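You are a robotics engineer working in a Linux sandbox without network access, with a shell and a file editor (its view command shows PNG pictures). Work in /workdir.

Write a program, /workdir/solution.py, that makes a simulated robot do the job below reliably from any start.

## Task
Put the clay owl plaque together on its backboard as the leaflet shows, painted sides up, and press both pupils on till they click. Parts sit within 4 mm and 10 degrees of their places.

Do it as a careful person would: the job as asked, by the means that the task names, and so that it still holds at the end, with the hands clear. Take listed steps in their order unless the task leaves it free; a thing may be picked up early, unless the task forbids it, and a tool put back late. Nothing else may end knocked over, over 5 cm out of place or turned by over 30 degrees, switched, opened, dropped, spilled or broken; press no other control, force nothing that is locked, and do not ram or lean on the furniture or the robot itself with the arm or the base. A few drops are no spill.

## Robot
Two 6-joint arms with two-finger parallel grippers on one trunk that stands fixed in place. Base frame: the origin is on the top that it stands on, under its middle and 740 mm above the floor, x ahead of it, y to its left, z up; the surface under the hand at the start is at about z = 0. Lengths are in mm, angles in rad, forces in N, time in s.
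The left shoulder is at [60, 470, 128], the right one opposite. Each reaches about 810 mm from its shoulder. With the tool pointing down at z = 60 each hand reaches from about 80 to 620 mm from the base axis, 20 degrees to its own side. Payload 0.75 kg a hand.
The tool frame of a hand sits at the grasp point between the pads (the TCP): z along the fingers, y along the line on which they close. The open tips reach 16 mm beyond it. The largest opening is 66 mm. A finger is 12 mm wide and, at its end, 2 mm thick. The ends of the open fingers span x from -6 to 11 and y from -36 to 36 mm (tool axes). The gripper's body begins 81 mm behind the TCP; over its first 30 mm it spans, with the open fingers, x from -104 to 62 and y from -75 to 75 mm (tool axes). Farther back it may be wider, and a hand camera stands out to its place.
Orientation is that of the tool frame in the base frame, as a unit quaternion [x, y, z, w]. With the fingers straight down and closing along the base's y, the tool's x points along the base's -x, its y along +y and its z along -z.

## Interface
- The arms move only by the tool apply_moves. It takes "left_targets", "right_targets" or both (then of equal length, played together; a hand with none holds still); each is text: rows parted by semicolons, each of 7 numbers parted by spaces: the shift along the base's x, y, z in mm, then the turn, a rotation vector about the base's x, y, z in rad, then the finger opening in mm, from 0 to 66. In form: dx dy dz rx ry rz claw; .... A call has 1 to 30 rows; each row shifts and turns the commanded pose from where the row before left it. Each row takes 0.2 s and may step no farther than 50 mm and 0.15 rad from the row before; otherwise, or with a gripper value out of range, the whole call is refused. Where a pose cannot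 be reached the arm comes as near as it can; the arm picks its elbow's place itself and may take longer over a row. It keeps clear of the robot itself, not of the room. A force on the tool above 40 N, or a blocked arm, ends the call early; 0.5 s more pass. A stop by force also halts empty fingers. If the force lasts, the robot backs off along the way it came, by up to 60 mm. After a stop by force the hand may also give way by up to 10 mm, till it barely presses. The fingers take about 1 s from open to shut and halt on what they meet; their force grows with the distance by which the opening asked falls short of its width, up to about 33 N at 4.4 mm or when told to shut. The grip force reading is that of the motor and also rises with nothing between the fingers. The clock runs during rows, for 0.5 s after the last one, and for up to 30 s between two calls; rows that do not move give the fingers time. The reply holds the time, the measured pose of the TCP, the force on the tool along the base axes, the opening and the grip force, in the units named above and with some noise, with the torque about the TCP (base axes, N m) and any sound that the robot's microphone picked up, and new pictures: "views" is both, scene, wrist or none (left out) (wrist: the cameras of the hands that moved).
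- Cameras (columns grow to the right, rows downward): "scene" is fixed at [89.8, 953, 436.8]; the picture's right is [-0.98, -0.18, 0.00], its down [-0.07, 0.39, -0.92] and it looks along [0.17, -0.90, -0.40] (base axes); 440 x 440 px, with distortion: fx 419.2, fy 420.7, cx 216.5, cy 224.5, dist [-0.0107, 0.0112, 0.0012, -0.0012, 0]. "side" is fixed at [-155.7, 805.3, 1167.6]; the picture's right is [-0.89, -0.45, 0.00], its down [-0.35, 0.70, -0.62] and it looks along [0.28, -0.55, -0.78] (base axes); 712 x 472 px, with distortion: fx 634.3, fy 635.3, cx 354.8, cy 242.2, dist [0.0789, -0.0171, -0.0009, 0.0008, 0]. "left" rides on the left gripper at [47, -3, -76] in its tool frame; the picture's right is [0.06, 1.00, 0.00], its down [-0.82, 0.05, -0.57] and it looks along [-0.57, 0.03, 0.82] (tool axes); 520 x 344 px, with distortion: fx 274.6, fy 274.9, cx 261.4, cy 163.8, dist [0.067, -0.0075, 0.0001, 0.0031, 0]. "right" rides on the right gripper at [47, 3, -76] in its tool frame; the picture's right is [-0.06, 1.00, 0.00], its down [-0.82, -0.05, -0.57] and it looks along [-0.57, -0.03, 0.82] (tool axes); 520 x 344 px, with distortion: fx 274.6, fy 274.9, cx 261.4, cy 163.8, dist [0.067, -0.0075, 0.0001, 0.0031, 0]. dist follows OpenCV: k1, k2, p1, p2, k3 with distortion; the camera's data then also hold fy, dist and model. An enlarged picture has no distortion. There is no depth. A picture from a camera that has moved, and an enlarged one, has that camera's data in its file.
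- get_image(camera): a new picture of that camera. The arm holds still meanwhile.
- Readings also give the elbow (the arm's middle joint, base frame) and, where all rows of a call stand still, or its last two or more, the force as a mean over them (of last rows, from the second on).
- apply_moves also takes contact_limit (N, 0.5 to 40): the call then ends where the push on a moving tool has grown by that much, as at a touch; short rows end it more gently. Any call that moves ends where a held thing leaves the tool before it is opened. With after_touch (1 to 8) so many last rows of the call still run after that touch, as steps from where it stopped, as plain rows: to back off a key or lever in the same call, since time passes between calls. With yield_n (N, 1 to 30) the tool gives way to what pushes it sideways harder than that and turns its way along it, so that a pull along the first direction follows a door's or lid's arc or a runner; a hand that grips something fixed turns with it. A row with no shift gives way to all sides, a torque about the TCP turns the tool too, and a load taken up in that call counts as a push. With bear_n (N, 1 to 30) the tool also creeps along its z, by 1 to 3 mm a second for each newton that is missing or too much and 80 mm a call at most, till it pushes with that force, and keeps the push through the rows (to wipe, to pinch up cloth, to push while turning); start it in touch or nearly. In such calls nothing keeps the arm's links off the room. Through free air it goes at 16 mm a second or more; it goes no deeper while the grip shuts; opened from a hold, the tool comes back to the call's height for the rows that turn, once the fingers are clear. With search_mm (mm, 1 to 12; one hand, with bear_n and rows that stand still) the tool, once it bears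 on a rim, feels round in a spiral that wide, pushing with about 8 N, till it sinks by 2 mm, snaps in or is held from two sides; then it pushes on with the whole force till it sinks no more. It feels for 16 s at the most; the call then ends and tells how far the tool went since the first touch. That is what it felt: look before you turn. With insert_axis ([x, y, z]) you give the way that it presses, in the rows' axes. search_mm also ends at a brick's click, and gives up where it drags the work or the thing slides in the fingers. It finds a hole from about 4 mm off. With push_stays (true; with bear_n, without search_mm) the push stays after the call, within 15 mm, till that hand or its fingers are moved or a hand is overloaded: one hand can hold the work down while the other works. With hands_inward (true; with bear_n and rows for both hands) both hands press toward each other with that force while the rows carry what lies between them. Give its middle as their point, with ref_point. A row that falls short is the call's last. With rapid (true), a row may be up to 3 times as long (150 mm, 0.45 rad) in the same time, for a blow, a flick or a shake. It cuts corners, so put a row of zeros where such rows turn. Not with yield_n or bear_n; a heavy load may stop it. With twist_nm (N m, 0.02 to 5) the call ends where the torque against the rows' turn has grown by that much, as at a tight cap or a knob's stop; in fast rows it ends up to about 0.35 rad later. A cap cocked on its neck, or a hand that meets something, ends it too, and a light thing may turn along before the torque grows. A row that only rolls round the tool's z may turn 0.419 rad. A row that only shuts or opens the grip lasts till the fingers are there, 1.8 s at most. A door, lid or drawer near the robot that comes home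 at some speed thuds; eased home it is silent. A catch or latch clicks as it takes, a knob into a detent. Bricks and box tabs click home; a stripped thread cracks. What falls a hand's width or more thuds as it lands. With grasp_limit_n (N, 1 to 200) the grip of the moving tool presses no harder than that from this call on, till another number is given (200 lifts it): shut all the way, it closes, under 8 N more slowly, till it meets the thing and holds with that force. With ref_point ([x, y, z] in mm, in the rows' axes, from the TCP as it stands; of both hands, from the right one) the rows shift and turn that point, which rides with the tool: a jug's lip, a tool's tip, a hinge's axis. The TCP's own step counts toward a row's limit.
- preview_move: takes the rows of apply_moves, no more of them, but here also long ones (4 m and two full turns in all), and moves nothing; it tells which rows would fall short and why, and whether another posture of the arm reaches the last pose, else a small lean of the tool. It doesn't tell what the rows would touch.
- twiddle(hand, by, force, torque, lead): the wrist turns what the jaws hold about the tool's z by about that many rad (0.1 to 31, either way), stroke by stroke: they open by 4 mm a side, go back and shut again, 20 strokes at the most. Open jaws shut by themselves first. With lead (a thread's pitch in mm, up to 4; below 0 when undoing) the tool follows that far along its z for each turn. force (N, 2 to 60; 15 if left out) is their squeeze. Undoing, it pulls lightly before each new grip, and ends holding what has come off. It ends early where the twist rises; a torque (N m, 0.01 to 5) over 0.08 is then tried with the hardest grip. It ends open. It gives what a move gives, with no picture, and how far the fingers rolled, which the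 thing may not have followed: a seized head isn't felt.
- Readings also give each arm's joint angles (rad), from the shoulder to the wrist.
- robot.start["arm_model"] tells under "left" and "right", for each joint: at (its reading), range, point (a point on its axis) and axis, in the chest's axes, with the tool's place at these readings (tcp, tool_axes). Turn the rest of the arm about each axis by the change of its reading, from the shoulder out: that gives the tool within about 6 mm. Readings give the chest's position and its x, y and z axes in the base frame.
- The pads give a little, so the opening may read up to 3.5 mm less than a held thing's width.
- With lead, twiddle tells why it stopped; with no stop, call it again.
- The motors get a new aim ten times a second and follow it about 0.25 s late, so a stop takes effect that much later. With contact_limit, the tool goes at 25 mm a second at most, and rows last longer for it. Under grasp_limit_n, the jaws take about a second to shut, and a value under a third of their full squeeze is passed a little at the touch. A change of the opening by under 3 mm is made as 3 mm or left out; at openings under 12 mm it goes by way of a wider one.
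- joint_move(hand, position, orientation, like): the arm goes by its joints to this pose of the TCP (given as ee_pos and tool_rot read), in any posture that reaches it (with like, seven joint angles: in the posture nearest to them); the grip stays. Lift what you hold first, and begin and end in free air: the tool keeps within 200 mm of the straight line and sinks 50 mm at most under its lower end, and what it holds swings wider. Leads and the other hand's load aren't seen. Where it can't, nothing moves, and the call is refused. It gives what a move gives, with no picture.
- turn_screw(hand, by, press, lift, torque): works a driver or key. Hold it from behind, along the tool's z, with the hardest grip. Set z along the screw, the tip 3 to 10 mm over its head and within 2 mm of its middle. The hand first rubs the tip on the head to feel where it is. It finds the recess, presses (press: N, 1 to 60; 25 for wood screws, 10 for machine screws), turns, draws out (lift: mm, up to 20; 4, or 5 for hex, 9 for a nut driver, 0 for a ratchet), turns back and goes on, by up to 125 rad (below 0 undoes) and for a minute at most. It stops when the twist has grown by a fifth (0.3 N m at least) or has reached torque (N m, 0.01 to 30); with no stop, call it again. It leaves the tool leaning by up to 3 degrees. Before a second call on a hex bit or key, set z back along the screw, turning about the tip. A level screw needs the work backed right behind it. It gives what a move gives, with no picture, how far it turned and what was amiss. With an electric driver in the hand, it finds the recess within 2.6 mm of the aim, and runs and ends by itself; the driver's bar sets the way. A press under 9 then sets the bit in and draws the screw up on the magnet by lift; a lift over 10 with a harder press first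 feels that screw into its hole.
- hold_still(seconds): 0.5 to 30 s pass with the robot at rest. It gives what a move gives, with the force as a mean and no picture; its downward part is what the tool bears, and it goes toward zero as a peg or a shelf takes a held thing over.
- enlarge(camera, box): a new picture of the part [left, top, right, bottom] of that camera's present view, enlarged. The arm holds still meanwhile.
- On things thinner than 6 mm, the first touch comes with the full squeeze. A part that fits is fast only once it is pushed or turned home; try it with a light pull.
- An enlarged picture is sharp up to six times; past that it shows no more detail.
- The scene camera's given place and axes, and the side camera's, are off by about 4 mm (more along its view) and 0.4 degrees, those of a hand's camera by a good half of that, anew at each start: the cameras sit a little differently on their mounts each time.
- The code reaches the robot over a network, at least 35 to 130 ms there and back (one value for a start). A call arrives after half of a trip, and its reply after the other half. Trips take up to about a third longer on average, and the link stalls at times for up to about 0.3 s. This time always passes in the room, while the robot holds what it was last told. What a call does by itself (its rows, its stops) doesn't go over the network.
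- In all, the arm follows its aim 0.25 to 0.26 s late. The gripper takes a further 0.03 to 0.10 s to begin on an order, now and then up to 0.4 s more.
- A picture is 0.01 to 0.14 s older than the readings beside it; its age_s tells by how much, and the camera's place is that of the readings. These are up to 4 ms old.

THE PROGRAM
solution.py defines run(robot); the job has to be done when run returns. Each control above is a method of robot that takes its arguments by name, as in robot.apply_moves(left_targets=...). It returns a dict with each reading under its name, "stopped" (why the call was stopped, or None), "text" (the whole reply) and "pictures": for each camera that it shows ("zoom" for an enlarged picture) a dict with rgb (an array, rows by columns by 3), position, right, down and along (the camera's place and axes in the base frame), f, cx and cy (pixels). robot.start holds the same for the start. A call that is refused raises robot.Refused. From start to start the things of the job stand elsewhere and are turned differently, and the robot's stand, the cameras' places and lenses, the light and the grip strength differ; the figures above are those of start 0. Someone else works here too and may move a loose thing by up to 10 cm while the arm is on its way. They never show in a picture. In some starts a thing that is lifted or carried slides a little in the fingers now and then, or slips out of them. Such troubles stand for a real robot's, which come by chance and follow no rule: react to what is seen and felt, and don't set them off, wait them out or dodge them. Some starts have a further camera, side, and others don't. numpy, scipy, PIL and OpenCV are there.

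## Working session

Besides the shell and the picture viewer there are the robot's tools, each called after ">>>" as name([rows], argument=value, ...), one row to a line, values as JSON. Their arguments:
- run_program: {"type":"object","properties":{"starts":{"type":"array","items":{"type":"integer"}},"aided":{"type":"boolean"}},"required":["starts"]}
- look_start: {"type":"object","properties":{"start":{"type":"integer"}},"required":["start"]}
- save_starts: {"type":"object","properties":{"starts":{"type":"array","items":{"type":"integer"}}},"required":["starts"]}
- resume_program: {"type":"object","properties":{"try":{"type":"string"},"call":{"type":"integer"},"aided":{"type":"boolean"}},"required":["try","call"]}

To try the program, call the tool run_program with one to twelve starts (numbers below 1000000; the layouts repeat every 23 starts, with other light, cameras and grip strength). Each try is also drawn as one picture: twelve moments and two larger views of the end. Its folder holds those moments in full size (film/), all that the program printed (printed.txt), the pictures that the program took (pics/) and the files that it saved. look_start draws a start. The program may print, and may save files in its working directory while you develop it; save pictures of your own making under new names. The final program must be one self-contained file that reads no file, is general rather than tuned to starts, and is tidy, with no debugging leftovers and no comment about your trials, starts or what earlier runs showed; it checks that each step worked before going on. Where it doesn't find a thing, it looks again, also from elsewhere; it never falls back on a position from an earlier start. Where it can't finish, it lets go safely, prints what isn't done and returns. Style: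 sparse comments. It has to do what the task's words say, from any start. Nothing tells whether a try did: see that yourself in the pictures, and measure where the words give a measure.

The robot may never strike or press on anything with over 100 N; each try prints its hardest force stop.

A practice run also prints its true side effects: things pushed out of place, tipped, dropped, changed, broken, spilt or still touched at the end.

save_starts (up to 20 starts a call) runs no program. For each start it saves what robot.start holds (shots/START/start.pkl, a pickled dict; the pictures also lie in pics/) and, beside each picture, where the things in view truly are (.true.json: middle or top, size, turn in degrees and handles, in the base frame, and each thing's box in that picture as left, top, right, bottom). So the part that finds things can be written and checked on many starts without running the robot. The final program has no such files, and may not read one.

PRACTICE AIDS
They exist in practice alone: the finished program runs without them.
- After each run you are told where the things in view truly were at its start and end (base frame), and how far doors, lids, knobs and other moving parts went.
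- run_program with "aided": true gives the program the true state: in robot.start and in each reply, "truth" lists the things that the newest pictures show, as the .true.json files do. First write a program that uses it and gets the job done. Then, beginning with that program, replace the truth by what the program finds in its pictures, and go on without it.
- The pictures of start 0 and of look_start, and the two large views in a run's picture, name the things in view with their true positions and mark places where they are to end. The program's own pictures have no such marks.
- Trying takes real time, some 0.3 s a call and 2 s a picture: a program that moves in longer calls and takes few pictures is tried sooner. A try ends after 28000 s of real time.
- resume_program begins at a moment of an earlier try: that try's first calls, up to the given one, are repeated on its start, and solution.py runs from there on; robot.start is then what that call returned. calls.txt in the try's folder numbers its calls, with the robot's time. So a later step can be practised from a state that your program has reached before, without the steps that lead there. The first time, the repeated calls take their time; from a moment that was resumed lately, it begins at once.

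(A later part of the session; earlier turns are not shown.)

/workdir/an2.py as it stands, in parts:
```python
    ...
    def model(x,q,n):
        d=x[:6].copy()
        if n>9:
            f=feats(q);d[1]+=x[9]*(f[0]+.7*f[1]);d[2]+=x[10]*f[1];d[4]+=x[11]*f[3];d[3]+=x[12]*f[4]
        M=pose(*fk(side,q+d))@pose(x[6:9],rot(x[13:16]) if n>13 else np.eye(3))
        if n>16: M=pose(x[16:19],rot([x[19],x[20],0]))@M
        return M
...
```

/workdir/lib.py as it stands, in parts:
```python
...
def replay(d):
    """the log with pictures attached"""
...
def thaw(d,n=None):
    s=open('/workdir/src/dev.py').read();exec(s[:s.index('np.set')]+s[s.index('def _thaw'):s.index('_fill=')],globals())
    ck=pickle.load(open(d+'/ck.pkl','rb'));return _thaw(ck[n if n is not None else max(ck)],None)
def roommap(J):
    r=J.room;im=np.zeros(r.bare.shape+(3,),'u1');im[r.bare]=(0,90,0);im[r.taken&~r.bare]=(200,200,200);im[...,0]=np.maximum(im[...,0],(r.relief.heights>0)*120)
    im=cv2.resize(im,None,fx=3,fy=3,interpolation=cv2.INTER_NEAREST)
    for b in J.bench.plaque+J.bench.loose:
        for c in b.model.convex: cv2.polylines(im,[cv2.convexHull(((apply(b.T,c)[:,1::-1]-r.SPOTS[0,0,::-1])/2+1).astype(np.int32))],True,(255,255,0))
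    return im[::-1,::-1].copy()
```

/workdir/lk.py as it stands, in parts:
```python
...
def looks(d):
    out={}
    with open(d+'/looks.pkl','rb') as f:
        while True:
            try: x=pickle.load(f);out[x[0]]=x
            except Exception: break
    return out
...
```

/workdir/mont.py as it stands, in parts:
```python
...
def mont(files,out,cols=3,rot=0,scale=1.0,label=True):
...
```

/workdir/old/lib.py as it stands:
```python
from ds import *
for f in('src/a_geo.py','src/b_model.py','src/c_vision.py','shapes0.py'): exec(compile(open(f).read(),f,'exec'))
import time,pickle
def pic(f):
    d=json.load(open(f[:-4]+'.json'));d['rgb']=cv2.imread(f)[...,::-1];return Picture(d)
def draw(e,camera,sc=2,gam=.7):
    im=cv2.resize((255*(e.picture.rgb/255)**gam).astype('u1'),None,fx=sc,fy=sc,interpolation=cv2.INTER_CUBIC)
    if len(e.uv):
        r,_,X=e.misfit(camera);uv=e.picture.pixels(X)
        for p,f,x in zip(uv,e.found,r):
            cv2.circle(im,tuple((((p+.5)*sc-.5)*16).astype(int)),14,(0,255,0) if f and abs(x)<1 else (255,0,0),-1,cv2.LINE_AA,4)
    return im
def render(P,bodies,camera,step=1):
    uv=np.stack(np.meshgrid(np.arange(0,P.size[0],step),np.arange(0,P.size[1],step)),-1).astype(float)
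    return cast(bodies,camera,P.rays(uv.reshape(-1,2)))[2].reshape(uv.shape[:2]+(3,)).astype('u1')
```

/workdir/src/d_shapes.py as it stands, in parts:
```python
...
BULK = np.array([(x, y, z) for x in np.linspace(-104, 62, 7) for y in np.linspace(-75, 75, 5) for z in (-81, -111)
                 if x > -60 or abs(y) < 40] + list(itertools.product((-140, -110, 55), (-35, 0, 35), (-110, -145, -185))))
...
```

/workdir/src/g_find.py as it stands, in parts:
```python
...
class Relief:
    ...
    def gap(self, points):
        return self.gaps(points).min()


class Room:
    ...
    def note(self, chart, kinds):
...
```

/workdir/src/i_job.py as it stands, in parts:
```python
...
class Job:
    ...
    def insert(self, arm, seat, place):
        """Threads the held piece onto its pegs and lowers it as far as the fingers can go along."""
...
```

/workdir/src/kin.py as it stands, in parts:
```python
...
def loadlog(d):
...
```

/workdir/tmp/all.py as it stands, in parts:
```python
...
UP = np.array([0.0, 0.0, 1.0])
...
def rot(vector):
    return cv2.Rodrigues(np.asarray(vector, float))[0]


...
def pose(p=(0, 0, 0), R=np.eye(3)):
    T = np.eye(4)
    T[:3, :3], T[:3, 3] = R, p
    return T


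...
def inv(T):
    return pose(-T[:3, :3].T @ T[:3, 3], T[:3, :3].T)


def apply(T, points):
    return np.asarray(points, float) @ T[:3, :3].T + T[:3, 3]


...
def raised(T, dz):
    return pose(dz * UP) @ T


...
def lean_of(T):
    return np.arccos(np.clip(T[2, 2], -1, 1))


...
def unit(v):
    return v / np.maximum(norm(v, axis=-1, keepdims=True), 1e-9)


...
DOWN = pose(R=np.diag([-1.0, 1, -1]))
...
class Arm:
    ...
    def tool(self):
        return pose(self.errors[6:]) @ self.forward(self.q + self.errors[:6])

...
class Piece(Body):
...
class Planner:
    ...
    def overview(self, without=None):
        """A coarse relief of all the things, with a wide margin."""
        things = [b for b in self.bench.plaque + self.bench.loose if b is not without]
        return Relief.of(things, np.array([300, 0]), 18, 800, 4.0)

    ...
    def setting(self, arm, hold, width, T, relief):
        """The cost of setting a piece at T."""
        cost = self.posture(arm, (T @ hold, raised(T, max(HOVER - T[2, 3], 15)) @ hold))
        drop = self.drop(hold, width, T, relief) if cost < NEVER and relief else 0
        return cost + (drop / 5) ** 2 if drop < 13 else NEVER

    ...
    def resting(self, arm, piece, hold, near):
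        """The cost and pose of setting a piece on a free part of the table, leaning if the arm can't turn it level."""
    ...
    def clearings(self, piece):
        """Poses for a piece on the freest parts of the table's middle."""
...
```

```bash
cd /workdir && cat lib.py ed.py && tail -45 runs/032_start32/say.txt | cut -c1-200; cat runs/032_start32/printed.txt | tail -5
```

```text
import sys,json,pickle,time,glob
sys.path.insert(0,'/workdir');sys.path.insert(0,'/workdir/src')
import build
exec(compile(build.src,'/workdir/tmp/all.py','exec'));open('/workdir/tmp/all.py','w').write(build.src)
from kin import loadlog
from mont import mont
np.set_printoptions(suppress=True,linewidth=200,precision=1)
def imread(f): return cv2.imread(f)[...,::-1]
def replay(d):
    """the log with pictures attached"""
    L=loadlog(d);groups={}
    for f in glob.glob(d+'/pics/*.png'):
        n,c=f.split('/')[-1][:-4].split('_',1);groups.setdefault(int(n),{})[c]=f
    gs=[groups[k] for k in sorted(groups)];i=0
    for n,name,kw,r,t in L:
        if r['pictures']:
            if i>=len(gs): r['pictures']={};continue
            for c,p in r['pictures'].items(): p['file']=gs[i][c]
            i+=1
    for p in L[0][3]['pictures'].values(): p['rgb']=imread(p['file'])
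    return L
class Fake:
    class Refused(Exception): pass
    def __init__(s,start): s.start=start
def shot(arm,r):
    arm.note(r);d=dict(r['pictures'][arm.side]);d['rgb']=imread(d['file']);p=Picture(d);p.lens,p.T=arm.lens,arm.tool@arm.lens;return p
def draw(picture,bodies,sc=1.5,gam=.7):
    im=cv2.resize((255*(picture.rgb/255)**gam).astype('u1'),None,fx=sc,fy=sc,interpolation=cv2.INTER_CUBIC)
    e=Edges(picture,bodies);e.search(2.5,0*e.uv)
    if len(e.uv):
        r,_,X=e.misfit();uv=picture.pixels(X)
        for p,f,x in zip(uv,e.found,r):
            cv2.circle(im,tuple((((p+.5)*sc-.5)*16).astype(int)),12,(0,255,0) if f and abs(x)<1 else (255,0,0),-1,cv2.LINE_AA,4)
    return im
def thaw(d,n=None):
    s=open('/workdir/src/dev.py').read();exec(s[:s.index('np.set')]+s[s.index('def _thaw'):s.index('_fill=')],globals())
    ck=pickle.load(open(d+'/ck.pkl','rb'));return _thaw(ck[n if n is not None else max(ck)],None)
def roommap(J):
    r=J.room;im=np.zeros(r.bare.shape+(3,),'u1');im[r.bare]=(0,90,0);im[r.taken&~r.bare]=(200,200,200);im[...,0]=np.maximum(im[...,0],(r.relief.heights>0)*120)
    im=cv2.resize(im,None,fx=3,fy=3,interpolation=cv2.INTER_NEAREST)
    for b in J.bench.plaque+J.bench.loose:
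        for c in b.model.convex: cv2.polylines(im,[cv2.convexHull(((apply(b.T,c)[:,1::-1]-r.SPOTS[0,0,::-1])/2+1).astype(np.int32))],True,(255,255,0))
    return im[::-1,::-1].copy()
def sub(f,*pairs):
    p=f'/workdir/src/{f}.py';s=open(p).read()
    for a,b in zip(pairs[::2],pairs[1::2]):
        assert s.count(a)==1,(f,s.count(a),a)
        s=s.replace(a,b)
    open(p,'w').write(s)
def cut(f,a,b,new):
    p=f'/workdir/src/{f}.py';s=open(p).read();assert s.count(a)==1,(f,s.count(a),a);i=s.index(a);j=s.index(b,i+1) if b else len(s)
    open(p,'w').write(s[:i]+new+s[j:])
  File "solution.py", line 1985, in <lambda>
    self.insist(seat.kind.name, lambda: self.advance(seat), lambda: self.done(seat), 20)
                                        ~~~~~~~~~~~~^^^^^^
  File "solution.py", line 1979, in advance
    self.mount(holder, seat)
    ~~~~~~~~~~^^^^^^^^^^^^^^
  File "solution.py", line 1818, in mount
    self.insert(arm, seat, lambda: self.seat_pose(seat) @ turn)
    ~~~~~~~~~~~^^^^^^^^^^^^^^^^^^^^^^^^^^^^^^^^^^^^^^^^^^^^^^^^
  File "solution.py", line 2102, in _ins
    return _insert(s,arm,seat,place)
  File "solution.py", line 1804, in insert
    self.check_hold(arm)
    ~~~~~~~~~~~~~~~^^^^^
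  File "solution.py", line 1700, in check_hold
    picture = self.look(arm, 10)
  File "solution.py", line 1509, in look
    missing = self.bench.update(arm, picture, slack)
  File "solution.py", line 2046, in _upd
    before=state(),s.doubt.copy(),[x.errors for x in s.arms];r=_update(s,arm,picture,*a,**k)
                                                               ~~~~~~~^^^^^^^^^^^^^^^^^^^^^^
  File "solution.py", line 907, in update
    supports.update({b: min(fitted[b].support, 0.4) for b in absent})
                            ~~~~~~^^^
KeyError: <<run_path>.Piece object at 0x7fb64bbfb070>

559   SETBACK there is no place to set it down
561   SETBACK there is no place to set it down
563   SETBACK there is no place to set it down
565   SETBACK there is no place to set it down
567   SETBACK there is no place to set it down
579 Traceback (most recent call last):
  File "solution.py", line 2014, in run
    stage()
    ~~~~~^^
  File "solution.py", line 2001, in withdraw
    self.insist("clearing the hands", self.clear, lambda: all(a.parked and not a.held for a in self.arms), 5)
    ~~~~~~~~~~~^^^^^^^^^^^^^^^^^^^^^^^^^^^^^^^^^^^^^^^^^^^^^^^^^^^^^^^^^^^^^^^^^^^^^^^^^^^^^^^^^^^^^^^^^^^^^^
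  File "solution.py", line 2105, in <lambda>
    Job.insist=lambda s,what,step,done,tries:_fill2(s,what,step,done,min(tries,20))
                                             ~~~~~~^^^^^^^^^^^^^^^^^^^^^^^^^^^^^^^^
  File "solution.py", line 1963, in insist
    raise Setback(f"{what}: {reason}")
<run_path>.Setback: clearing the hands: there is no place to set it down

Stopped at <<run_path>.Piece object at 0x7fb64bbfb070>
Stopped at clearing the hands: there is no place to set it down
Not done: foot, face, short left wing, short right wing, short breast piece, beak, eye ring, eye ring, pupil, pupil
```

```bash
cd /workdir && grep -n "== seat" runs/032_start32/say.txt | tail -3; awk '$1>=440' runs/032_start32/say.txt | grep -v "File\|\^\^\|^    " | cut -c1-230 | head -80
```

```text
231:375 == seat 7 medium breast piece t 732.8
249:405 == seat 8 foot t 783.4
281:460 == seat 9 foot t 882.0
443   gripped 23.5 of 25.2 miss [ 0.3  0.  -0.4]
445   look l []
445   hold [ 0.1  0.1 -0.2 -0.1  0.2 -0.2] 102 0.98
447   look l [('long brea', 70, 0.76), ('branch', 299, 0.8)]
447   hold [ 0.1 -0.1 -0.1  0.2  0.3 -0. ] 108 1.0
450   look l [('long brea', 86, 0.69), ('branch', 255, 0.75)]
450   hold [ 0.1  0.  -0.1 -0.3  0.2 -0.2] 106 0.98
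453   approach 3 0.8 -1.3
455   sunk True drop 0.0 [ 0.4 -0.3  0.6 -0.1  0.1  0.3] 7.53
456   look l [('long brea', 90, 0.73), ('branch', 240, 0.65)]
456   hold [-0.   0.  -0.   0.1 -0.2  0.1] 96 1.0
460   look l [('long brea', 63, 0.65), ('branch', 299, 0.74)]
460   seated [ 0.  -0.5  0.2 -0.1 -0.1  0.1] 106 0.79
460 == seat 9 foot t 882.0
460 foot 0.1 right tilt 0 open 45.0 
463   look r []
463   found foot [ 325. -422.] 0.83 1.21
463   SETBACK it lies otherwise than planned for
466 foot 0.1 right tilt 0 open 45.0 
468   look r []
468   found foot [ 325. -422.] 0.87 1.25
470   look r []
475   approach 5 1.2 0.3
479   gripped 23.5 of 25.2 miss [-0.5 -0.5 -0.6]
481   look r []
481   hold [-0.  -0.1 -0.1  0.3  0.1  0.3] 93 0.98
483   look r [('long brea', 79, 0.71), ('branch', 271, 0.7), ('foot', 51, 0.47)]
483   hold [ 0.2 -0.  -0.3  0.1  0.7 -0.1] 93 0.97
487   SETBACK forced drop
488   dropped foot [234.  58.  97.]
490   hunt foot [236.  58.]
492   look r [('long righ', 48, 0.65), ('foot', 51, 0.34)]
492   stray? [234.  56.] 36 4 [ 0.  -0.1  1. ] 47 0.77 [0.   0.67] [(np.float64(2.8), 0.84), (np.float64(-1.8), 0.84)]
492   hunt foot [236.  58.]
495   look r [('branch', 299, 0.74), ('medium br', 96, 0.69), ('foot', 51, 0.23)]
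495   stray? [233.  56.] 35 2 [-0. -0.  1.] 48 0.88 [0.   0.83] [(np.float64(3.8), 0.82), (np.float64(-0.3), 0.82)]
495   seated [ 1.6 30.4 11.   1.5 -0.5 -3.1] 48 0.88
495 foot 0.1 left tilt 0 open 45.0 
498   look l [('branch', 260, 0.75)]
498   lost sight of foot 78
498   SETBACK it isn't where it was
501   hunt foot [236.  58.]
503   look l [('long righ', 127, 0.7), ('branch', 122, 0.61), ('medium ri', 118, 0.71), ('medium br', 107, 0.64), ('foot', 27, 0.34)]
503   stray? [233.  55.] 38 14 [-0.   0.2  1. ] 43 0.72 [0.   0.93] [(np.float64(2.6), 0.81), (np.float64(-2.0), 0.82)]
503   hunt foot [236.  58.]
505   look l [('long left', 108, 0.67), ('medium le', 169, 0.73), ('medium br', 74, 0.55), ('foot', 24, 0.58)]
505   stray? [233.  56.] 34 6 [ 0.  -0.1  1. ] 48 0.94 [0.   0.74] [(np.float64(4.1), 0.86), (np.float64(0.1), 0.86)]
505   seated [ 1.1 30.7 10.9  5.3  2.2 -2.8] 48 0.94
505 foot 0.1 left tilt 0 open 45.0 
508   look l [('branch', 260, 0.75), ('foot', 32, 0.53)]
510   look l [('long brea', 80, 0.71), ('branch', 285, 0.73)]
514   approach 4 0.6 -0.0
519   gripped 23.8 of 25.2 miss [0.3 0.6 1.3]
521   look l [('long brea', 75, 0.73), ('branch', 259, 0.77), ('foot', 27, 0.0)]
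521   hold [ 0.4  0.2 -0.4 -0.9 -0.2  0.2] 102 0.81
523   look l [('long brea', 71, 0.76), ('branch', 281, 0.8), ('foot', 27, 0.0)]
523   hold [ 0.  -0.  -0.   0.2 -0.1  0. ] 103 0.81
526   look l [('long brea', 80, 0.79), ('branch', 263, 0.76), ('foot', 27, 0.0), ('foot', 96, 0.78)]
526   hold [-0.   0.   0.  -0.2  0.  -0.1] 96 0.78
532   SETBACK the hand has met something
536   look l [('long brea', 73, 0.68), ('foot', 27, 0.0), ('foot', 103, 0.77)]
536   hold [-0.1 -0.1 -0.6  1.1  1.8 -0. ] 103 0.77
539   look l [('long brea', 83, 0.67), ('branch', 256, 0.74), ('foot', 27, 0.0)]
539   hold [ 0.8 -0.1 -0.4  0.   2.5 -1.2] 104 0.82
557   approach 17 1.5 1.7
558   sunk False drop 3.0 [-0.6 -0.9 10.2 -0.3 -0.2 -0. ] 17.08
559 Traceback (most recent call last):
KeyError: <<run_path>.Piece object at 0x7fb64bbfb070>
559   SETBACK there is no place to set it down
561   SETBACK there is no place to set it down
563   SETBACK there is no place to set it down
565   SETBACK there is no place to set it down
567   SETBACK there is no place to set it down
579 Traceback (most recent call last):
<run_path>.Setback: clearing the hands: there is no place to set it down
```

```bash
cd /workdir && cat pc.py lk.py; python3 pc.py 3 1.2 032_start32:483 032_start32:495 032_start32:510 032_start32:521 032_start32:526 032_start32:539 032_start32:559
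```

```text
# pc.py cols scale RUN:call... : plain pictures at or after these calls
from lib import *
ims=[];C={}
for a in sys.argv[3:]:
    d,n=a.split(':');L=C.setdefault(d,None) or replay('runs/'+d);C[d]=L
    e=next(e for e in L[int(n):] if e[3]['pictures']);im=imread(list(e[3]['pictures'].values())[0]['file']);s=float(sys.argv[2])
    im=cv2.resize((255*(im/255)**.75).astype('u1'),None,fx=s,fy=s,interpolation=cv2.INTER_AREA if s<1 else cv2.INTER_CUBIC);cv2.putText(im,f'{d} {e[0]}',(4,14),0,.45,(255,255,0));ims.append(im)
mont(ims,'tmp/a.png',int(sys.argv[1]))
# lk.py RUN name scale calls... : crops round a piece in logged looks, current models
from lib import *
def looks(d):
    out={}
    with open(d+'/looks.pkl','rb') as f:
        while True:
            try: x=pickle.load(f);out[x[0]]=x
            except Exception: break
    return out
KINDS={s.kind.name:s.kind for st in leaflet_steps() for s in st};KINDS['backboard']=backboard()
def scene(L,look,after=True):
    n,side,lens,T,before,state,a,tt=look[:8]
    r=L[n][3];d=dict(r['pictures'][side]);d['rgb']=imread(d['file']);p=Picture(d);p.lens,p.T=lens,T
    bodies=[];held=False
    for name,P,own,w,e,s in (state if after else before[0]):
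        b=Piece(KINDS[name],P,own);b.carried=w=='held';b.where=w;b.edges,b.support=e,s;held|=b.carried;bodies.append(b)
    half=(r[side+'_grip_width']+1.5*held)/2
    return p,bodies,[Body(m,pose((0,s*half,0)),carried=True,measured=False) for m,s in zip(FINGERS,(1,-1))]
def crop(p,bodies,b,sc,W=420,H=330,plain=False):
    uv=p.pixels(apply(b.local(p),b.model.middle))
    im=draw(p,[] if plain else bodies,sc);im=np.pad(im,((H,H),(W,W),(0,0)));x,y=(np.clip(uv,0,p.size)*sc).astype(int)+(W//2,H//2)
    return im[y:y+H,x:x+W].copy()
if __name__=='__main__':
    d=sys.argv[1];L=replay(d);K=looks(d);ims=[];sc=float(sys.argv[3])
    for n in sys.argv[4:]:
        p,bs,f=scene(L,K[int(n)]);c=[b for b in bs if b.kind.name.startswith(sys.argv[2])]
        b=min(c,key=lambda b:norm(b.local(p)[:3,3]))
        ims+=[crop(p,bs+f,b,sc,plain=True),crop(p,bs+f,b,sc)]
    mont(ims,'tmp/a.png',4)
```

View /workdir/tmp/a.png

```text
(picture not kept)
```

```bash
cd /workdir && cat > t17.py <<'E'
from lk import *
d='runs/032_start32';J=thaw(d,460);K=looks(d);L=replay(d)
st=K[539][5];name,T,own,w,e,s=[x for x in st if x[3]=='held'][0]
print(T)
arm=J.arms[0];arm.note(L[539][3]);kind=[s.kind for s in J.seats if s.kind.name=='foot'][0]
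p=Piece(kind,T);p.carried=True;arm.held=p
hold=inv(T);print('tilt',lean_of(hold@DOWN))
P=J.planner;ov=P.overview(p)
S=list(P.clearings(p));print(len(S),[s[:2,3].round() for s in S[::12]])
for s in S[:24]:
    tilt=lean_of(hold@DOWN)
    for lean in np.arange(max(0, tilt - 1.25), tilt + 0.1, 0.12):
        T=s@pose(R=rot(lean*unit(np.cross(UP,hold[:3,2]))));T=raised(T,-apply(T,p.model.corners)[:,2].min())
        print(round(lean,2),ov.gap(apply(T@hold,BULK)).round(1),P.setting(arm,hold,0,T,None),end=' | ')
    print()
E
python3 t17.py; grep -n "BULK\|def finger_points\|def hand_points\|def blade" -A4 src/b_model.py src/d_shapes.py src/c_vision.py | head -60
```

```text
[[ 0.   1.  -0.1  8.1]
 [ 1.  -0.  -0.  -0. ]
 [-0.  -0.1 -1.  13.2]
 [ 0.   0.   0.   1. ]]
tilt 0.07122265730393815
144 [array([108.,   7.]), array([156.,   7.]), array([126.,  49.]), array([ 96., -41.]), array([174.,  49.]), array([186., -53.]), array([108.,  91.]), array([474., -65.]), array([372., -71.]), array([420., -71.]), array([156.,  91.]), array([228., -77.])]
0.0 84.9 inf | 0.12 79.0 inf | 
0.0 83.8 inf | 0.12 78.9 inf | 
0.0 77.8 inf | 0.12 66.2 inf | 
0.0 67.8 inf | 0.12 56.6 inf | 
0.0 78.0 inf | 0.12 56.5 inf | 
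0.0 79.2 inf | 0.12 66.4 inf | 
0.0 77.2 inf | 0.12 85.6 inf | 
0.0 76.3 inf | 0.12 83.2 inf | 
0.0 66.3 inf | 0.12 84.5 inf | 
0.0 78.9 inf | 0.12 84.4 inf | 
0.0 75.9 inf | 0.12 83.1 inf | 
0.0 65.9 inf | 0.12 80.4 inf | 
0.0 55.9 inf | 0.12 63.1 inf | 
0.0 57.9 inf | 0.12 61.7 inf | 
0.0 61.8 inf | 0.12 59.3 inf | 
0.0 65.8 inf | 0.12 57.9 inf | 
0.0 65.9 inf | 0.12 56.5 inf | 
0.0 66.0 inf | 0.12 56.4 inf | 
0.0 63.2 inf | 0.12 59.1 inf | 
0.0 59.2 inf | 0.12 60.5 inf | 
0.0 57.2 inf | 0.12 63.1 inf | 
0.0 56.2 inf | 0.12 64.5 inf | 
0.0 57.0 inf | 0.12 73.4 inf | 
0.0 56.0 inf | 0.12 65.8 inf | 
src/d_shapes.py:166:def blade(z, margin=0.0):
src/d_shapes.py-167-    """The corners of a cut through the finger on the +y side, at no opening."""
src/d_shapes.py-168-    k = (16 - z) / 25.06
src/d_shapes.py-169-    corners = np.array([(-0.69, -0.15), (9.38, -0.15), (9.38, 1.15), (-0.69, 1.15)])
src/d_shapes.py-170-    corners += k * np.array([(-8.56, 2.27), (5.32, 2.95), (4.94, 11.32), (-8.56, 11.32)])
--
src/d_shapes.py:187:BULK = np.array([(x, y, z) for x in np.linspace(-104, 62, 7) for y in np.linspace(-75, 75, 5) for z in (-81, -111)
src/d_shapes.py-188-                 if x > -60 or abs(y) < 40] + list(itertools.product((-140, -110, 55), (-35, 0, 35), (-110, -145, -185))))
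src/d_shapes.py-189-
src/d_shapes.py-190-
src/d_shapes.py-191-@functools.cache
src/d_shapes.py:192:def finger_points(opening):
src/d_shapes.py-193-    cuts = [blade(z) for z in (*range(16, 3, -1), *range(2, -30, -3), -36, -45)]
src/d_shapes.py-194-    side = np.array([a + t * (b - a) for c in cuts for a, b in (c[:2], c[2:]) for t in np.linspace(0, 1, 7)])
src/d_shapes.py-195-    side[:, 1] += opening / 2
src/d_shapes.py-196-    return np.vstack([side, side * (1, -1, 1)])
--
src/d_shapes.py:199:def hand_points(opening):
src/d_shapes.py-200-    """Points on the fingers and on the gripper's bulk, in the tool's frame."""
src/d_shapes.py:201:    return np.vstack([finger_points(opening), BULK])
```

```bash
cd /workdir && cat >> t17.py <<'E'
print('----')
print(P.resting(arm,p,hold,arm.tool[:2,3]))
for i in range(0,144,12): print(S[i][:2,3].round(),[round(P.setting(arm,hold,0,s,None),1) for s in S[i:i+12]])
mont([roommap(J)],'tmp/a.png',1)
E
python3 t17.py | sed -n '/----/,$p'; python3 - <<'E'
import sys;sys.path.insert(0,'/workdir')
from lib import *
L=loadlog('/workdir/runs/032_start32')
for e in L[556:580]: print(e[0],e[1],e[3].get('left_ee_pos'),e[3].get('left_grip_width'),e[3].get('stopped'))
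E
```

```text
----
(inf, None)
[108.   7.] [inf, inf, inf, inf, inf, inf, inf, inf, inf, inf, inf, inf]
[156.   7.] [inf, inf, inf, inf, inf, inf, inf, inf, inf, inf, inf, inf]
[126.  49.] [inf, inf, inf, inf, inf, inf, inf, inf, inf, inf, inf, inf]
[ 96. -41.] [inf, inf, inf, inf, inf, inf, inf, inf, inf, inf, inf, inf]
[174.  49.] [inf, inf, inf, inf, inf, inf, inf, inf, inf, inf, inf, inf]
[186. -53.] [inf, inf, inf, inf, inf, inf, inf, inf, inf, inf, inf, inf]
[108.  91.] [inf, inf, inf, inf, inf, inf, inf, inf, inf, inf, inf, inf]
[474. -65.] [inf, inf, inf, inf, inf, inf, inf, inf, inf, inf, inf, inf]
[372. -71.] [inf, inf, inf, inf, inf, inf, inf, inf, inf, inf, inf, inf]
[420. -71.] [inf, inf, inf, inf, inf, inf, inf, inf, inf, inf, inf, inf]
[156.  91.] [inf, inf, inf, inf, inf, inf, inf, inf, inf, inf, inf, inf]
[228. -77.] [inf, inf, inf, inf, inf, inf, inf, inf, inf, inf, inf, inf]
556 apply_moves [230.8, 24.7, 45.7] 23.8 None
557 apply_moves [231.1, 24.9, 44.9] 23.8 None
558 apply_moves [231.1, 24.9, 44.8] 23.8 None
559 apply_moves [231.1, 24.9, 44.8] 23.8 None
560 apply_moves [231.1, 24.9, 44.8] 23.8 None
561 apply_moves [223.7, 24.2, 84.5] 23.8 None
562 apply_moves [223.7, 24.0, 85.0] 23.8 None
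563 apply_moves [218.5, 22.7, 93.4] 23.8 None
564 apply_moves [218.5, 22.5, 93.9] 23.8 None
565 apply_moves [214.2, 21.2, 94.9] 23.8 None
566 apply_moves [214.2, 21.1, 95.3] 23.8 None
567 apply_moves [211.0, 20.1, 96.0] 23.8 None
568 apply_moves [211.2, 19.2, 91.4] 23.8 None
569 apply_moves [211.3, 19.3, 88.0] 23.8 None
570 apply_moves [211.1, 19.6, 83.8] 23.8 None
571 apply_moves [210.7, 20.5, 78.0] 23.8 None
572 apply_moves [210.6, 20.8, 72.3] 23.8 None
573 apply_moves [210.6, 20.8, 66.8] 23.8 None
574 apply_moves [210.2, 21.7, 60.4] 23.8 None
575 apply_moves [210.5, 20.4, 54.3] 23.8 None
576 apply_moves [209.6, 21.2, 46.5] 23.8 None
577 apply_moves [210.3, 20.5, 45.2] 23.8 None
578 apply_moves [210.0, 21.0, 41.3] 33.9 None
579 apply_moves [207.0, 20.0, 99.3] 33.9 None
```

```bash
cd /workdir && awk '$1>=400 && $1<=520' runs/032_start33/say.txt | grep -v "File\|\^\^\|^    " | sed 's/np.float64//g' | cut -c1-170 | grep -v "hunt\|look" | head -40; python3 pc.py 3 1.2 032_start33:410 032_start33:483 032_start33:486 032_start48:538 032_start48:613 032_start34:682
```

```text
401   hold [-0.1  0.1  0.  -0.4 -0.2 -0.2] 100 1.0
405   SETBACK forced drop
406   dropped foot [284. -18.  93.]
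410   stray? [285. -14.] 29 33 [-0.5  0.   0.8] 48 0.77 [-0.03  1.95] [((3.9), 0.75), ((-0.3), 0.75)]
412   stray? [286. -15.] 31 39 [-0.6  0.   0.8] 54 0.61 [0.   1.98] [((2.9), 0.75), ((0.0), 0.76)]
415   stray? [287. -13.] 44 60 [0.9 0.  0.5] 46 0.7 [-0.06  1.99] [((3.2), 0.34), ((2.2), 0.36)]
415 foot 0.1 right tilt 0 open 45.0 
417   found foot [ 533. -336.] 0.92 1.29
417   SETBACK it lies otherwise than planned for
422   stray? [286. -15.] 32 37 [-0.6  0.   0.8] 51 0.73 [0.   1.94] [((3.7), 0.82), ((-0.1), 0.82)]
425   stray? [285. -13.] 36 53 [-0.1 -0.8  0.6] 41 0.68 [0.   1.91] [((3.1), 0.0), ((2.1), -0.02)]
427   stray? [284. -13.] 34 84 [-0.5 -0.8  0.1] 36 0.5 [0.   1.53] [((1.3), 0.07), ((0.9), 0.06)]
427 foot 0.1 right tilt 0 open 45.0 
434   approach 3 0.7 0.5
438   gripped 23.5 of 25.2 miss [-0.8  1.  -0.5]
440   hold [ 0.5 -0.  -0.5  0.2  0.5  0.5] 113 0.99
442   hold [ 0.1  0.  -0.1  0.1  0.5  0.1] 114 0.96
445   hold [ 0. -0. -0. -0.  0. -0.] 116 0.98
448   approach 3 1.3 -1.0
452   sunk True drop 0.0 [ 0.6  0.4  0.4 -0.6 -0.1  0.4] 9.57
453   hold [-0.  -0.   0.  -0.1 -0.2 -0. ] 114 0.99
457   seated [ 0.4 -0.  -0.2  0.3 -0.   0.6] 106 0.58
457 == seat 9 foot t 888.3
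461   found short breast piece [ 460. -488.] 0.98 1.37
475   SETBACK it can't be found
480   stray? [285. -15.] 31 32 [-0.5  0.   0.8] 43 0.74 [0.   1.99] [((3.7), 0.6), ((-0.6), 0.62)]
483   stray? [286. -14.] 32 34 [-0.6 -0.   0.8] 46 0.8 [0.   1.98] [((4.2), 0.66), ((0.5), 0.63)]
483   seated [ 51.2   3.8   8.4  -1.1 -33.4   4.1] 46 0.8
483 foot 0.1 left tilt 0 open 45.0 
486   lost sight of foot 74
486   SETBACK it isn't where it was
492   stray? [287. -14.] 35 42 [-0.7  0.   0.7] 41 0.71 [0.   1.97] [((3.4), 0.19), ((3.1), 0.18)]
495   stray? [285. -14.] 30 33 [-0.5 -0.   0.8] 46 0.87 [0. 2.] [((4.7), 0.64), ((0.2), 0.64)]
495   seated [ 50.8   4.    6.9  -2.  -32.3   8. ] 46 0.87
495 foot 0.1 left tilt 0 open 45.0 
497   lost sight of foot 67
497   SETBACK it isn't where it was
502   stray? [285. -15.] 31 33 [-0.5  0.   0.8] 42 0.79 [0. 2.] [((4.0), 0.57), ((-0.1), 0.57)]
505   stray? [287. -15.] 38 40 [-0.6 -0.   0.8] 51 0.69 [0. 2.] [((3.5), 0.45), ((-0.2), 0.43)]
507   stray? [286. -14.] 33 32 [-0.5 -0.   0.9] 59 0.69 [0. 2.] [((3.7), 0.74), ((0.3), 0.73)]
```

View /workdir/tmp/a.png

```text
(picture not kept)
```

```bash
cd /workdir && cat src/c_vision.py
```

```text
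# ---------------------------------------------------------------- seeing

def tone(rgb):
    """Colour as brightness (at half weight) and two hues; a camera's gain and cast only shift these."""
    r, g, b = np.moveaxis(np.log(np.asarray(rgb, np.float32) + 8), -1, 0)
    return np.stack([(r + 2 * g + b) / 8, r - g, 0.7 * (b - g)], -1)


def lookup(image, uv):
    uv = np.asarray(uv, np.float32)
    grid = uv.reshape(len(uv), -1, 2)
    values = cv2.remap(image, grid[..., 0], grid[..., 1], cv2.INTER_LINEAR, borderMode=cv2.BORDER_REPLICATE)
    return values.reshape(uv.shape[:-1] + image.shape[2:])


class Picture:
    """T is the camera's pose in the room, lens its pose on the tool."""

    def __init__(self, data):
        self.rgb = np.asarray(data["rgb"], np.float32)
        self.size = np.array(self.rgb.shape[1::-1])
        self.f = np.array([data["f"], data.get("fy", data["f"])], float)
        self.centre = np.array([data["cx"], data["cy"]], float)
        self.dist = np.array(data.get("dist", [0] * 5), float)
        u, _, v = np.linalg.svd(np.array([data["right"], data["down"], data["along"]], float).T)
        self.T, self.lens = pose(data["position"], u @ v), np.eye(4)
        self.tones = tone(cv2.GaussianBlur(self.rgb, (0, 0), 0.7))

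    def pixels(self, local):
        xy = np.clip(local[..., :2] / np.maximum(local[..., 2:], 1e-3), -1.6, 1.6)
        x, y = xy[..., 0], xy[..., 1]
        r2 = x * x + y * y
        k1, k2, p1, p2, _ = self.dist
        g = 1 + r2 * (k1 + r2 * k2)
        bent = np.stack([x * g + 2 * p1 * x * y + p2 * (r2 + 2 * x * x),
                         y * g + p1 * (r2 + 2 * y * y) + 2 * p2 * x * y], -1)
        return bent * self.f + self.centre

    def rays(self, uv):
        d = np.concatenate([(uv - self.centre) / self.f, np.ones(uv.shape[:-1] + (1,))], -1)
        for _ in range(4):
            d[..., :2] -= 0.92 * (self.pixels(d) - uv) / self.f
        return unit(d)

    def holds(self, uv, margin=0):
        return np.all((uv >= margin) & (uv <= self.size - 1 - margin), -1)

    def cover(self, bodies):
        """The pixels that these bodies take up."""
        mask = np.zeros(self.size[::-1], np.uint8)
        for body in bodies:
            for corners in body.model.convex:
                X = apply(body.local(self), corners)
                if X[:, 2].min() > 1:
                    uv = X[:, :2] / X[:, 2:] * self.f + self.centre if body.carried else self.pixels(X)
                    cv2.fillConvexPoly(mask, cv2.convexHull(uv.round().astype(np.int32)), 1)
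        return mask


class Body:
    """A model at a pose, in the tool's frame if carried.

    A fit moves it by its own spread and, through its basis, with the unknowns that all bodies share.
    """

    def __init__(self, model, T, own=None, basis=None, carried=False, measured=True):
        self.model, self.T, self.own, self.basis = model, T, own, basis
        self.carried, self.measured = carried, measured
        self.edges, self.support = 0, 0.0

    def local(self, picture):
        return inv(picture.lens if self.carried else picture.T) @ self.T

    def seen(self, support=0.6, edges=25):
        return self.support >= support and self.edges >= edges


def cast(bodies, picture, rays):
    """Distance, body index (-1 for the table) and colour of what the camera's rays meet first."""
    down = rays @ picture.T[2, :3]
    depth = np.where(down < -1e-3, -picture.T[2, 3] / np.minimum(down, -1e-3), 1e6) + 20
    owner = np.full(len(rays), -1)
    colour = np.tile(np.array(TABLE, float), (len(rays), 1))

    def near(directions, middle, radius):
        distance = norm(middle)
        if distance <= radius:
            return np.arange(len(directions))
        return np.nonzero(directions @ middle > np.sqrt(distance ** 2 - radius ** 2))[0]

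    for index, body in enumerate(bodies):
        L = body.local(picture)
        some = near(rays, apply(L, body.model.middle), body.model.radius)
        if not len(some):
            continue
        origin, directions, up = inv(L)[:3, 3], rays[some] @ L[:3, :3], (picture.T @ L)[2, :3]
        for planes, middle, radius, paint, shade in body.model.parts:
            few = near(directions, middle - origin, radius)
            if not len(few):
                continue
            slope = directions[few] @ planes[:, :3].T + 1e-12
            t = -(planes[:, :3] @ origin + planes[:, 3]) / slope
            entering = np.where(slope < 0, t, -1e9)
            enter, leave = entering.max(1), np.where(slope > 0, t, 1e9).min(1)
            hit = (enter < leave) & (enter > 0) & (enter < depth[some[few]] - 1e-3)
            ids = some[few[hit]]
            depth[ids], owner[ids] = enter[hit], index
            normals = planes[entering[hit].argmax(1), :3]
            lit = np.clip((normals @ up - np.maximum(normals[:, 2], 0) * (normals[:, 2] < 0.7)) / 0.45, 0, 1)
            colour[ids] = np.outer(shade + (1 - shade) * lit, paint)
    return depth, owner, colour


class Edges:
    """The bodies' edges that a picture should show, and where it does show them."""

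    def __init__(self, picture, bodies):
        self.picture, self.bodies = picture, bodies
        rows = [np.zeros((0, 7))]
        for index, body in enumerate(bodies):
            if body.measured:
                m, L = body.model, body.local(picture)
                sight = inv(L)[:3, 3] - m.points
                front = [np.sum(sight * n, 1) > 0 for n in m.faces]
                ids = np.nonzero((front[0] != front[1]) | (front[0] & m.sharp))[0]
                X = apply(L, m.points[ids])
                uv = picture.pixels(X)
                tangent = picture.pixels(X + 0.1 * m.tangents[ids] @ L[:3, :3].T) - uv
                good = np.nonzero(picture.holds(uv, 5) & (X[:, 2] > 20) & (norm(tangent, axis=1) > 0.02))[0]
                cell = max(2.5, norm(tangent[good], axis=1).sum() / 60)
                good = good[np.unique((uv[good] // cell) @ (1, 4096), return_index=True)[1]]
                rows.append(np.c_[np.full(len(good), index), ids[good], uv[good],
                                  unit(tangent[good]) @ [[0, 1], [-1, 0]], norm(X[good], axis=1)])
        rows = np.vstack(rows)
        offsets = np.array([-2.6, -0.6, 0, 0.6, 2.6, 0, 0]) + np.outer(7 * picture.f[0] / rows[:, 6], [0] * 5 + [-1, 1])
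        rays = picture.rays(rows[:, None, 2:4] + offsets[..., None] * rows[:, None, 4:6])
        depth, owner, colour = cast(bodies, picture, rays.reshape(-1, 3))
        depth, owner, colour = depth.reshape(-1, 7), owner.reshape(-1, 7), colour.reshape(-1, 7, 3)
        level = np.c_[depth, rows[:, 6]] * (rays @ picture.T[2, :3])[:, [0, 1, 2, 3, 4, 5, 6, 2]]
        fixed = np.array([not b.carried for b in bodies] + [False])
        for near, far in (([0, 1], 5), ([3, 4], 6)):
            crevice = fixed[owner[:, far]] & (level[:, near].mean(1) < level[:, [far, 7]].min(1) - 3)
            colour[np.ix_(crevice, near)] *= 0.35
        owner, shades = owner[:, :5], tone(colour)
        contrast = shades[:, 3] - shades[:, 1]
        blind = np.array([b.carried and not b.measured for b in bodies] + [False])
        keep = ((depth[:, 2] > rows[:, 6] - 0.4) & (norm(contrast, axis=1) > 0.09) & ~blind[owner].any(1)
                & (norm(shades[:, [0, 4]] - shades[:, [1, 3]], axis=2).max(1) < 0.04)
                & (owner[:, [1, 3]] == rows[:, :1]).any(1))
        rows = rows[keep]
        self.body, self.sample = rows[:, :2].astype(int).T
        self.uv, self.normal, self.contrast = rows[:, 2:4], rows[:, 4:6], contrast[keep]
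        self.points = np.array([bodies[b].model.points[s] for b, s in zip(self.body, self.sample)]).reshape(-1, 3)
        self.target, self.found = self.uv.copy(), np.zeros(len(rows), bool)
        self.shadowed = ~fixed[self.body]  # in the hand's shadow either side may be the brighter
        unlit = np.array([b.carried or lean_of(b.T) > 0.2 for b in bodies])[self.body]
        self.strong = norm(self.contrast * (1 - np.outer(unlit, (0.5, 0, 0))), axis=1) > 0.2

    def response(self, ids, uv):
        across = 1.6 * self.normal[ids, None]
        step = lookup(self.picture.tones, uv + across) - lookup(self.picture.tones, uv - across)
        contrast = self.contrast[ids, None]
        along = np.sum(step * contrast, -1) / np.sum(contrast ** 2, -1)
        size = norm(step, axis=-1)
        along *= np.clip(along * norm(contrast, axis=-1) / (size + 0.01), 0, 1) ** 2
        either_way = 0.5 * np.tanh(size / np.maximum(0.15, 0.55 * norm(contrast, axis=-1)))
        return np.maximum(along, self.shadowed[ids, None] * either_way)

    def best_shift(self, ids, reach):
        """The shift in the picture that lays these edges best on the picture's."""
        if len(ids) < 10:
            return np.zeros(2)
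        ids = ids[::len(ids) // 300 + 1]
        steps = np.arange(-reach, reach + 0.1, 2.0)
        shifts = np.stack(np.meshgrid(steps, steps), -1).reshape(-1, 2)
        score = np.clip(self.response(ids, self.uv[ids, None] + shifts), 0, 0.7).mean(0)
        score = cv2.GaussianBlur(score.reshape(len(steps), -1), (0, 0), 0.8).ravel()
        return shifts[np.argmax(score * (1 - 0.1 * np.sum(shifts ** 2, 1) / reach ** 2))]

    def search(self, reach, shift):
        if not len(self.uv):
            return
        ids = np.arange(len(self.uv))
        steps = np.arange(-reach - 0.5, reach + 0.6, 0.5)
        start, normal = (self.uv + shift)[:, None], self.normal[:, None]
        sideways = [k * normal @ [[0, 1], [-1, 0]] for k in (-1, 0, 1)]
        r = gaussian_filter1d(sum(self.response(ids, start + steps[:, None] * normal + s) for s in sideways) / 3, 1, 1)
        peak = (r[:, 1:-1] >= r[:, :-2]) & (r[:, 1:-1] > r[:, 2:]) & (r[:, 1:-1] > 0.22)
        score = peak * np.minimum(r[:, 1:-1], 0.8) * np.exp(-0.7 * (steps[1:-1] / reach) ** 2)
        start = start + steps[1 + score.argmax(1), None, None] * normal
        fine = np.arange(-3.5, 3.6, 0.5)
        line = sum(lookup(self.picture.rgb, start + fine[:, None] * normal + s) for s in sideways)
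        weights = (line[:, 11] - line[:, 3]) / (line[:, 11] + line[:, 3] + 60)
        slope = gaussian_filter1d(np.sum(line * weights[:, None], -1), 1.4, 1, order=1, mode="nearest")
        k = 4 + slope[:, 4:11].argmax(1)
        a, b, c = (slope[ids, k + j] for j in (-1, 0, 1))
        offset = fine[k] + 0.25 * (a - c) / np.minimum(a - 2 * b + c, -1e-6)
        offset += 0.37 * np.clip(self.contrast[:, 0], -0.5, 0.5)  # the brighter side bleeds over
        self.found = (score.max(1) > 0) & (b >= a) & (b >= c)
        self.target = start[:, 0] + np.clip(offset, -2, 2)[:, None] * self.normal

    def misfit(self):
        """Distances in pixels from the found edges, their gradients and the points, in the camera's frame."""
        frames = np.array([b.local(self.picture) for b in self.bodies])[self.body]
        X = np.einsum("nij,nj->ni", frames[:, :3, :3], self.points) + frames[:, :3, 3]
        gradient = self.normal * self.picture.f / X[:, 2:]
        gradient = np.c_[gradient, -np.sum(gradient * X[:, :2], 1) / X[:, 2]]
        return np.sum((self.picture.pixels(X) - self.target) * self.normal, 1), gradient, X


def fit(picture, eye, bodies, doubt, reaches=(6, 3, 2.5), sweep=0):
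    """Moves the eye (the tool that bears the camera) and the bodies till their edges lie on the picture's.

    doubt is the covariance of the shared unknowns; their correction and new covariance are returned.
    """
    n, private = len(doubt), [b for b in bodies if b.own is not None]
    prior = np.diag(np.concatenate([np.ones(n)] + [b.own ** -2.0 for b in private]))
    prior[:n, :n] = np.linalg.inv(doubt)
    first, moves = {}, {}
    for b in [eye] + bodies:
        first[b], moves[b] = b.T, np.zeros((6, len(prior)))
        if b.basis is not None:
            moves[b][:, :n] = b.basis
    for i, b in enumerate(private):
        moves[b][:, n + 6 * i:n + 6 * i + 6] = np.eye(6)
    x = np.zeros(len(prior))
    picture.T = eye.T @ picture.lens
    for reach in reaches:
        edges = Edges(picture, bodies)
        shift = np.zeros((len(edges.uv), 2))
        if sweep:
            group = np.array([i if b.basis is None else -1 for i, b in enumerate(bodies)])[edges.body]
            for g in np.unique(group):
                shift[group == g] = edges.best_shift(np.nonzero(group == g)[0], sweep)
        edges.search(reach, shift)
        for width in ([sweep] if sweep else []) + [reach / k for k in (1, 2, 3, 4, 5)]:
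            r, gradient, X = edges.misfit()
            J = np.zeros((len(r), len(x)))
            for index in np.unique(edges.body):
                body, ids = bodies[index], edges.body == index
                camera = picture.lens if body.carried else picture.T
                g, P = gradient[ids] @ camera[:3, :3].T, apply(camera, X[ids])
                for b, sign in ((body, 1),) if body.carried else ((body, 1), (eye, -1)):
                    J[ids] += sign * np.c_[g, np.cross(P - b.T[:3, 3], g)] @ moves[b]
            crowd = 1 + np.bincount(edges.body)[edges.body] / 100
            weight = edges.found / (1 + (r / width) ** 2) ** 2 / max(0.6, width) ** 2 / crowd
            H = prior + J.T @ (J * weight[:, None])
            x -= np.linalg.solve(H, prior @ x + J.T @ (weight * r))
            for b in first:
                b.T = nudged(first[b], moves[b] @ x)
            picture.T = eye.T @ picture.lens
        sweep = 0
    r, _, X = edges.misfit()
    for index, b in enumerate(bodies):
        close = edges.found & (abs(r) < np.maximum(1.0, (b.basis is not None) * 0.65 * picture.f[0] / X[:, 2]))
        clear = (edges.body == index) & (close | edges.strong)
        b.edges = clear.sum()
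        b.support = close[clear].sum() / max(b.edges, 1)
    return x[:n], np.linalg.inv(H)[:n, :n]
```

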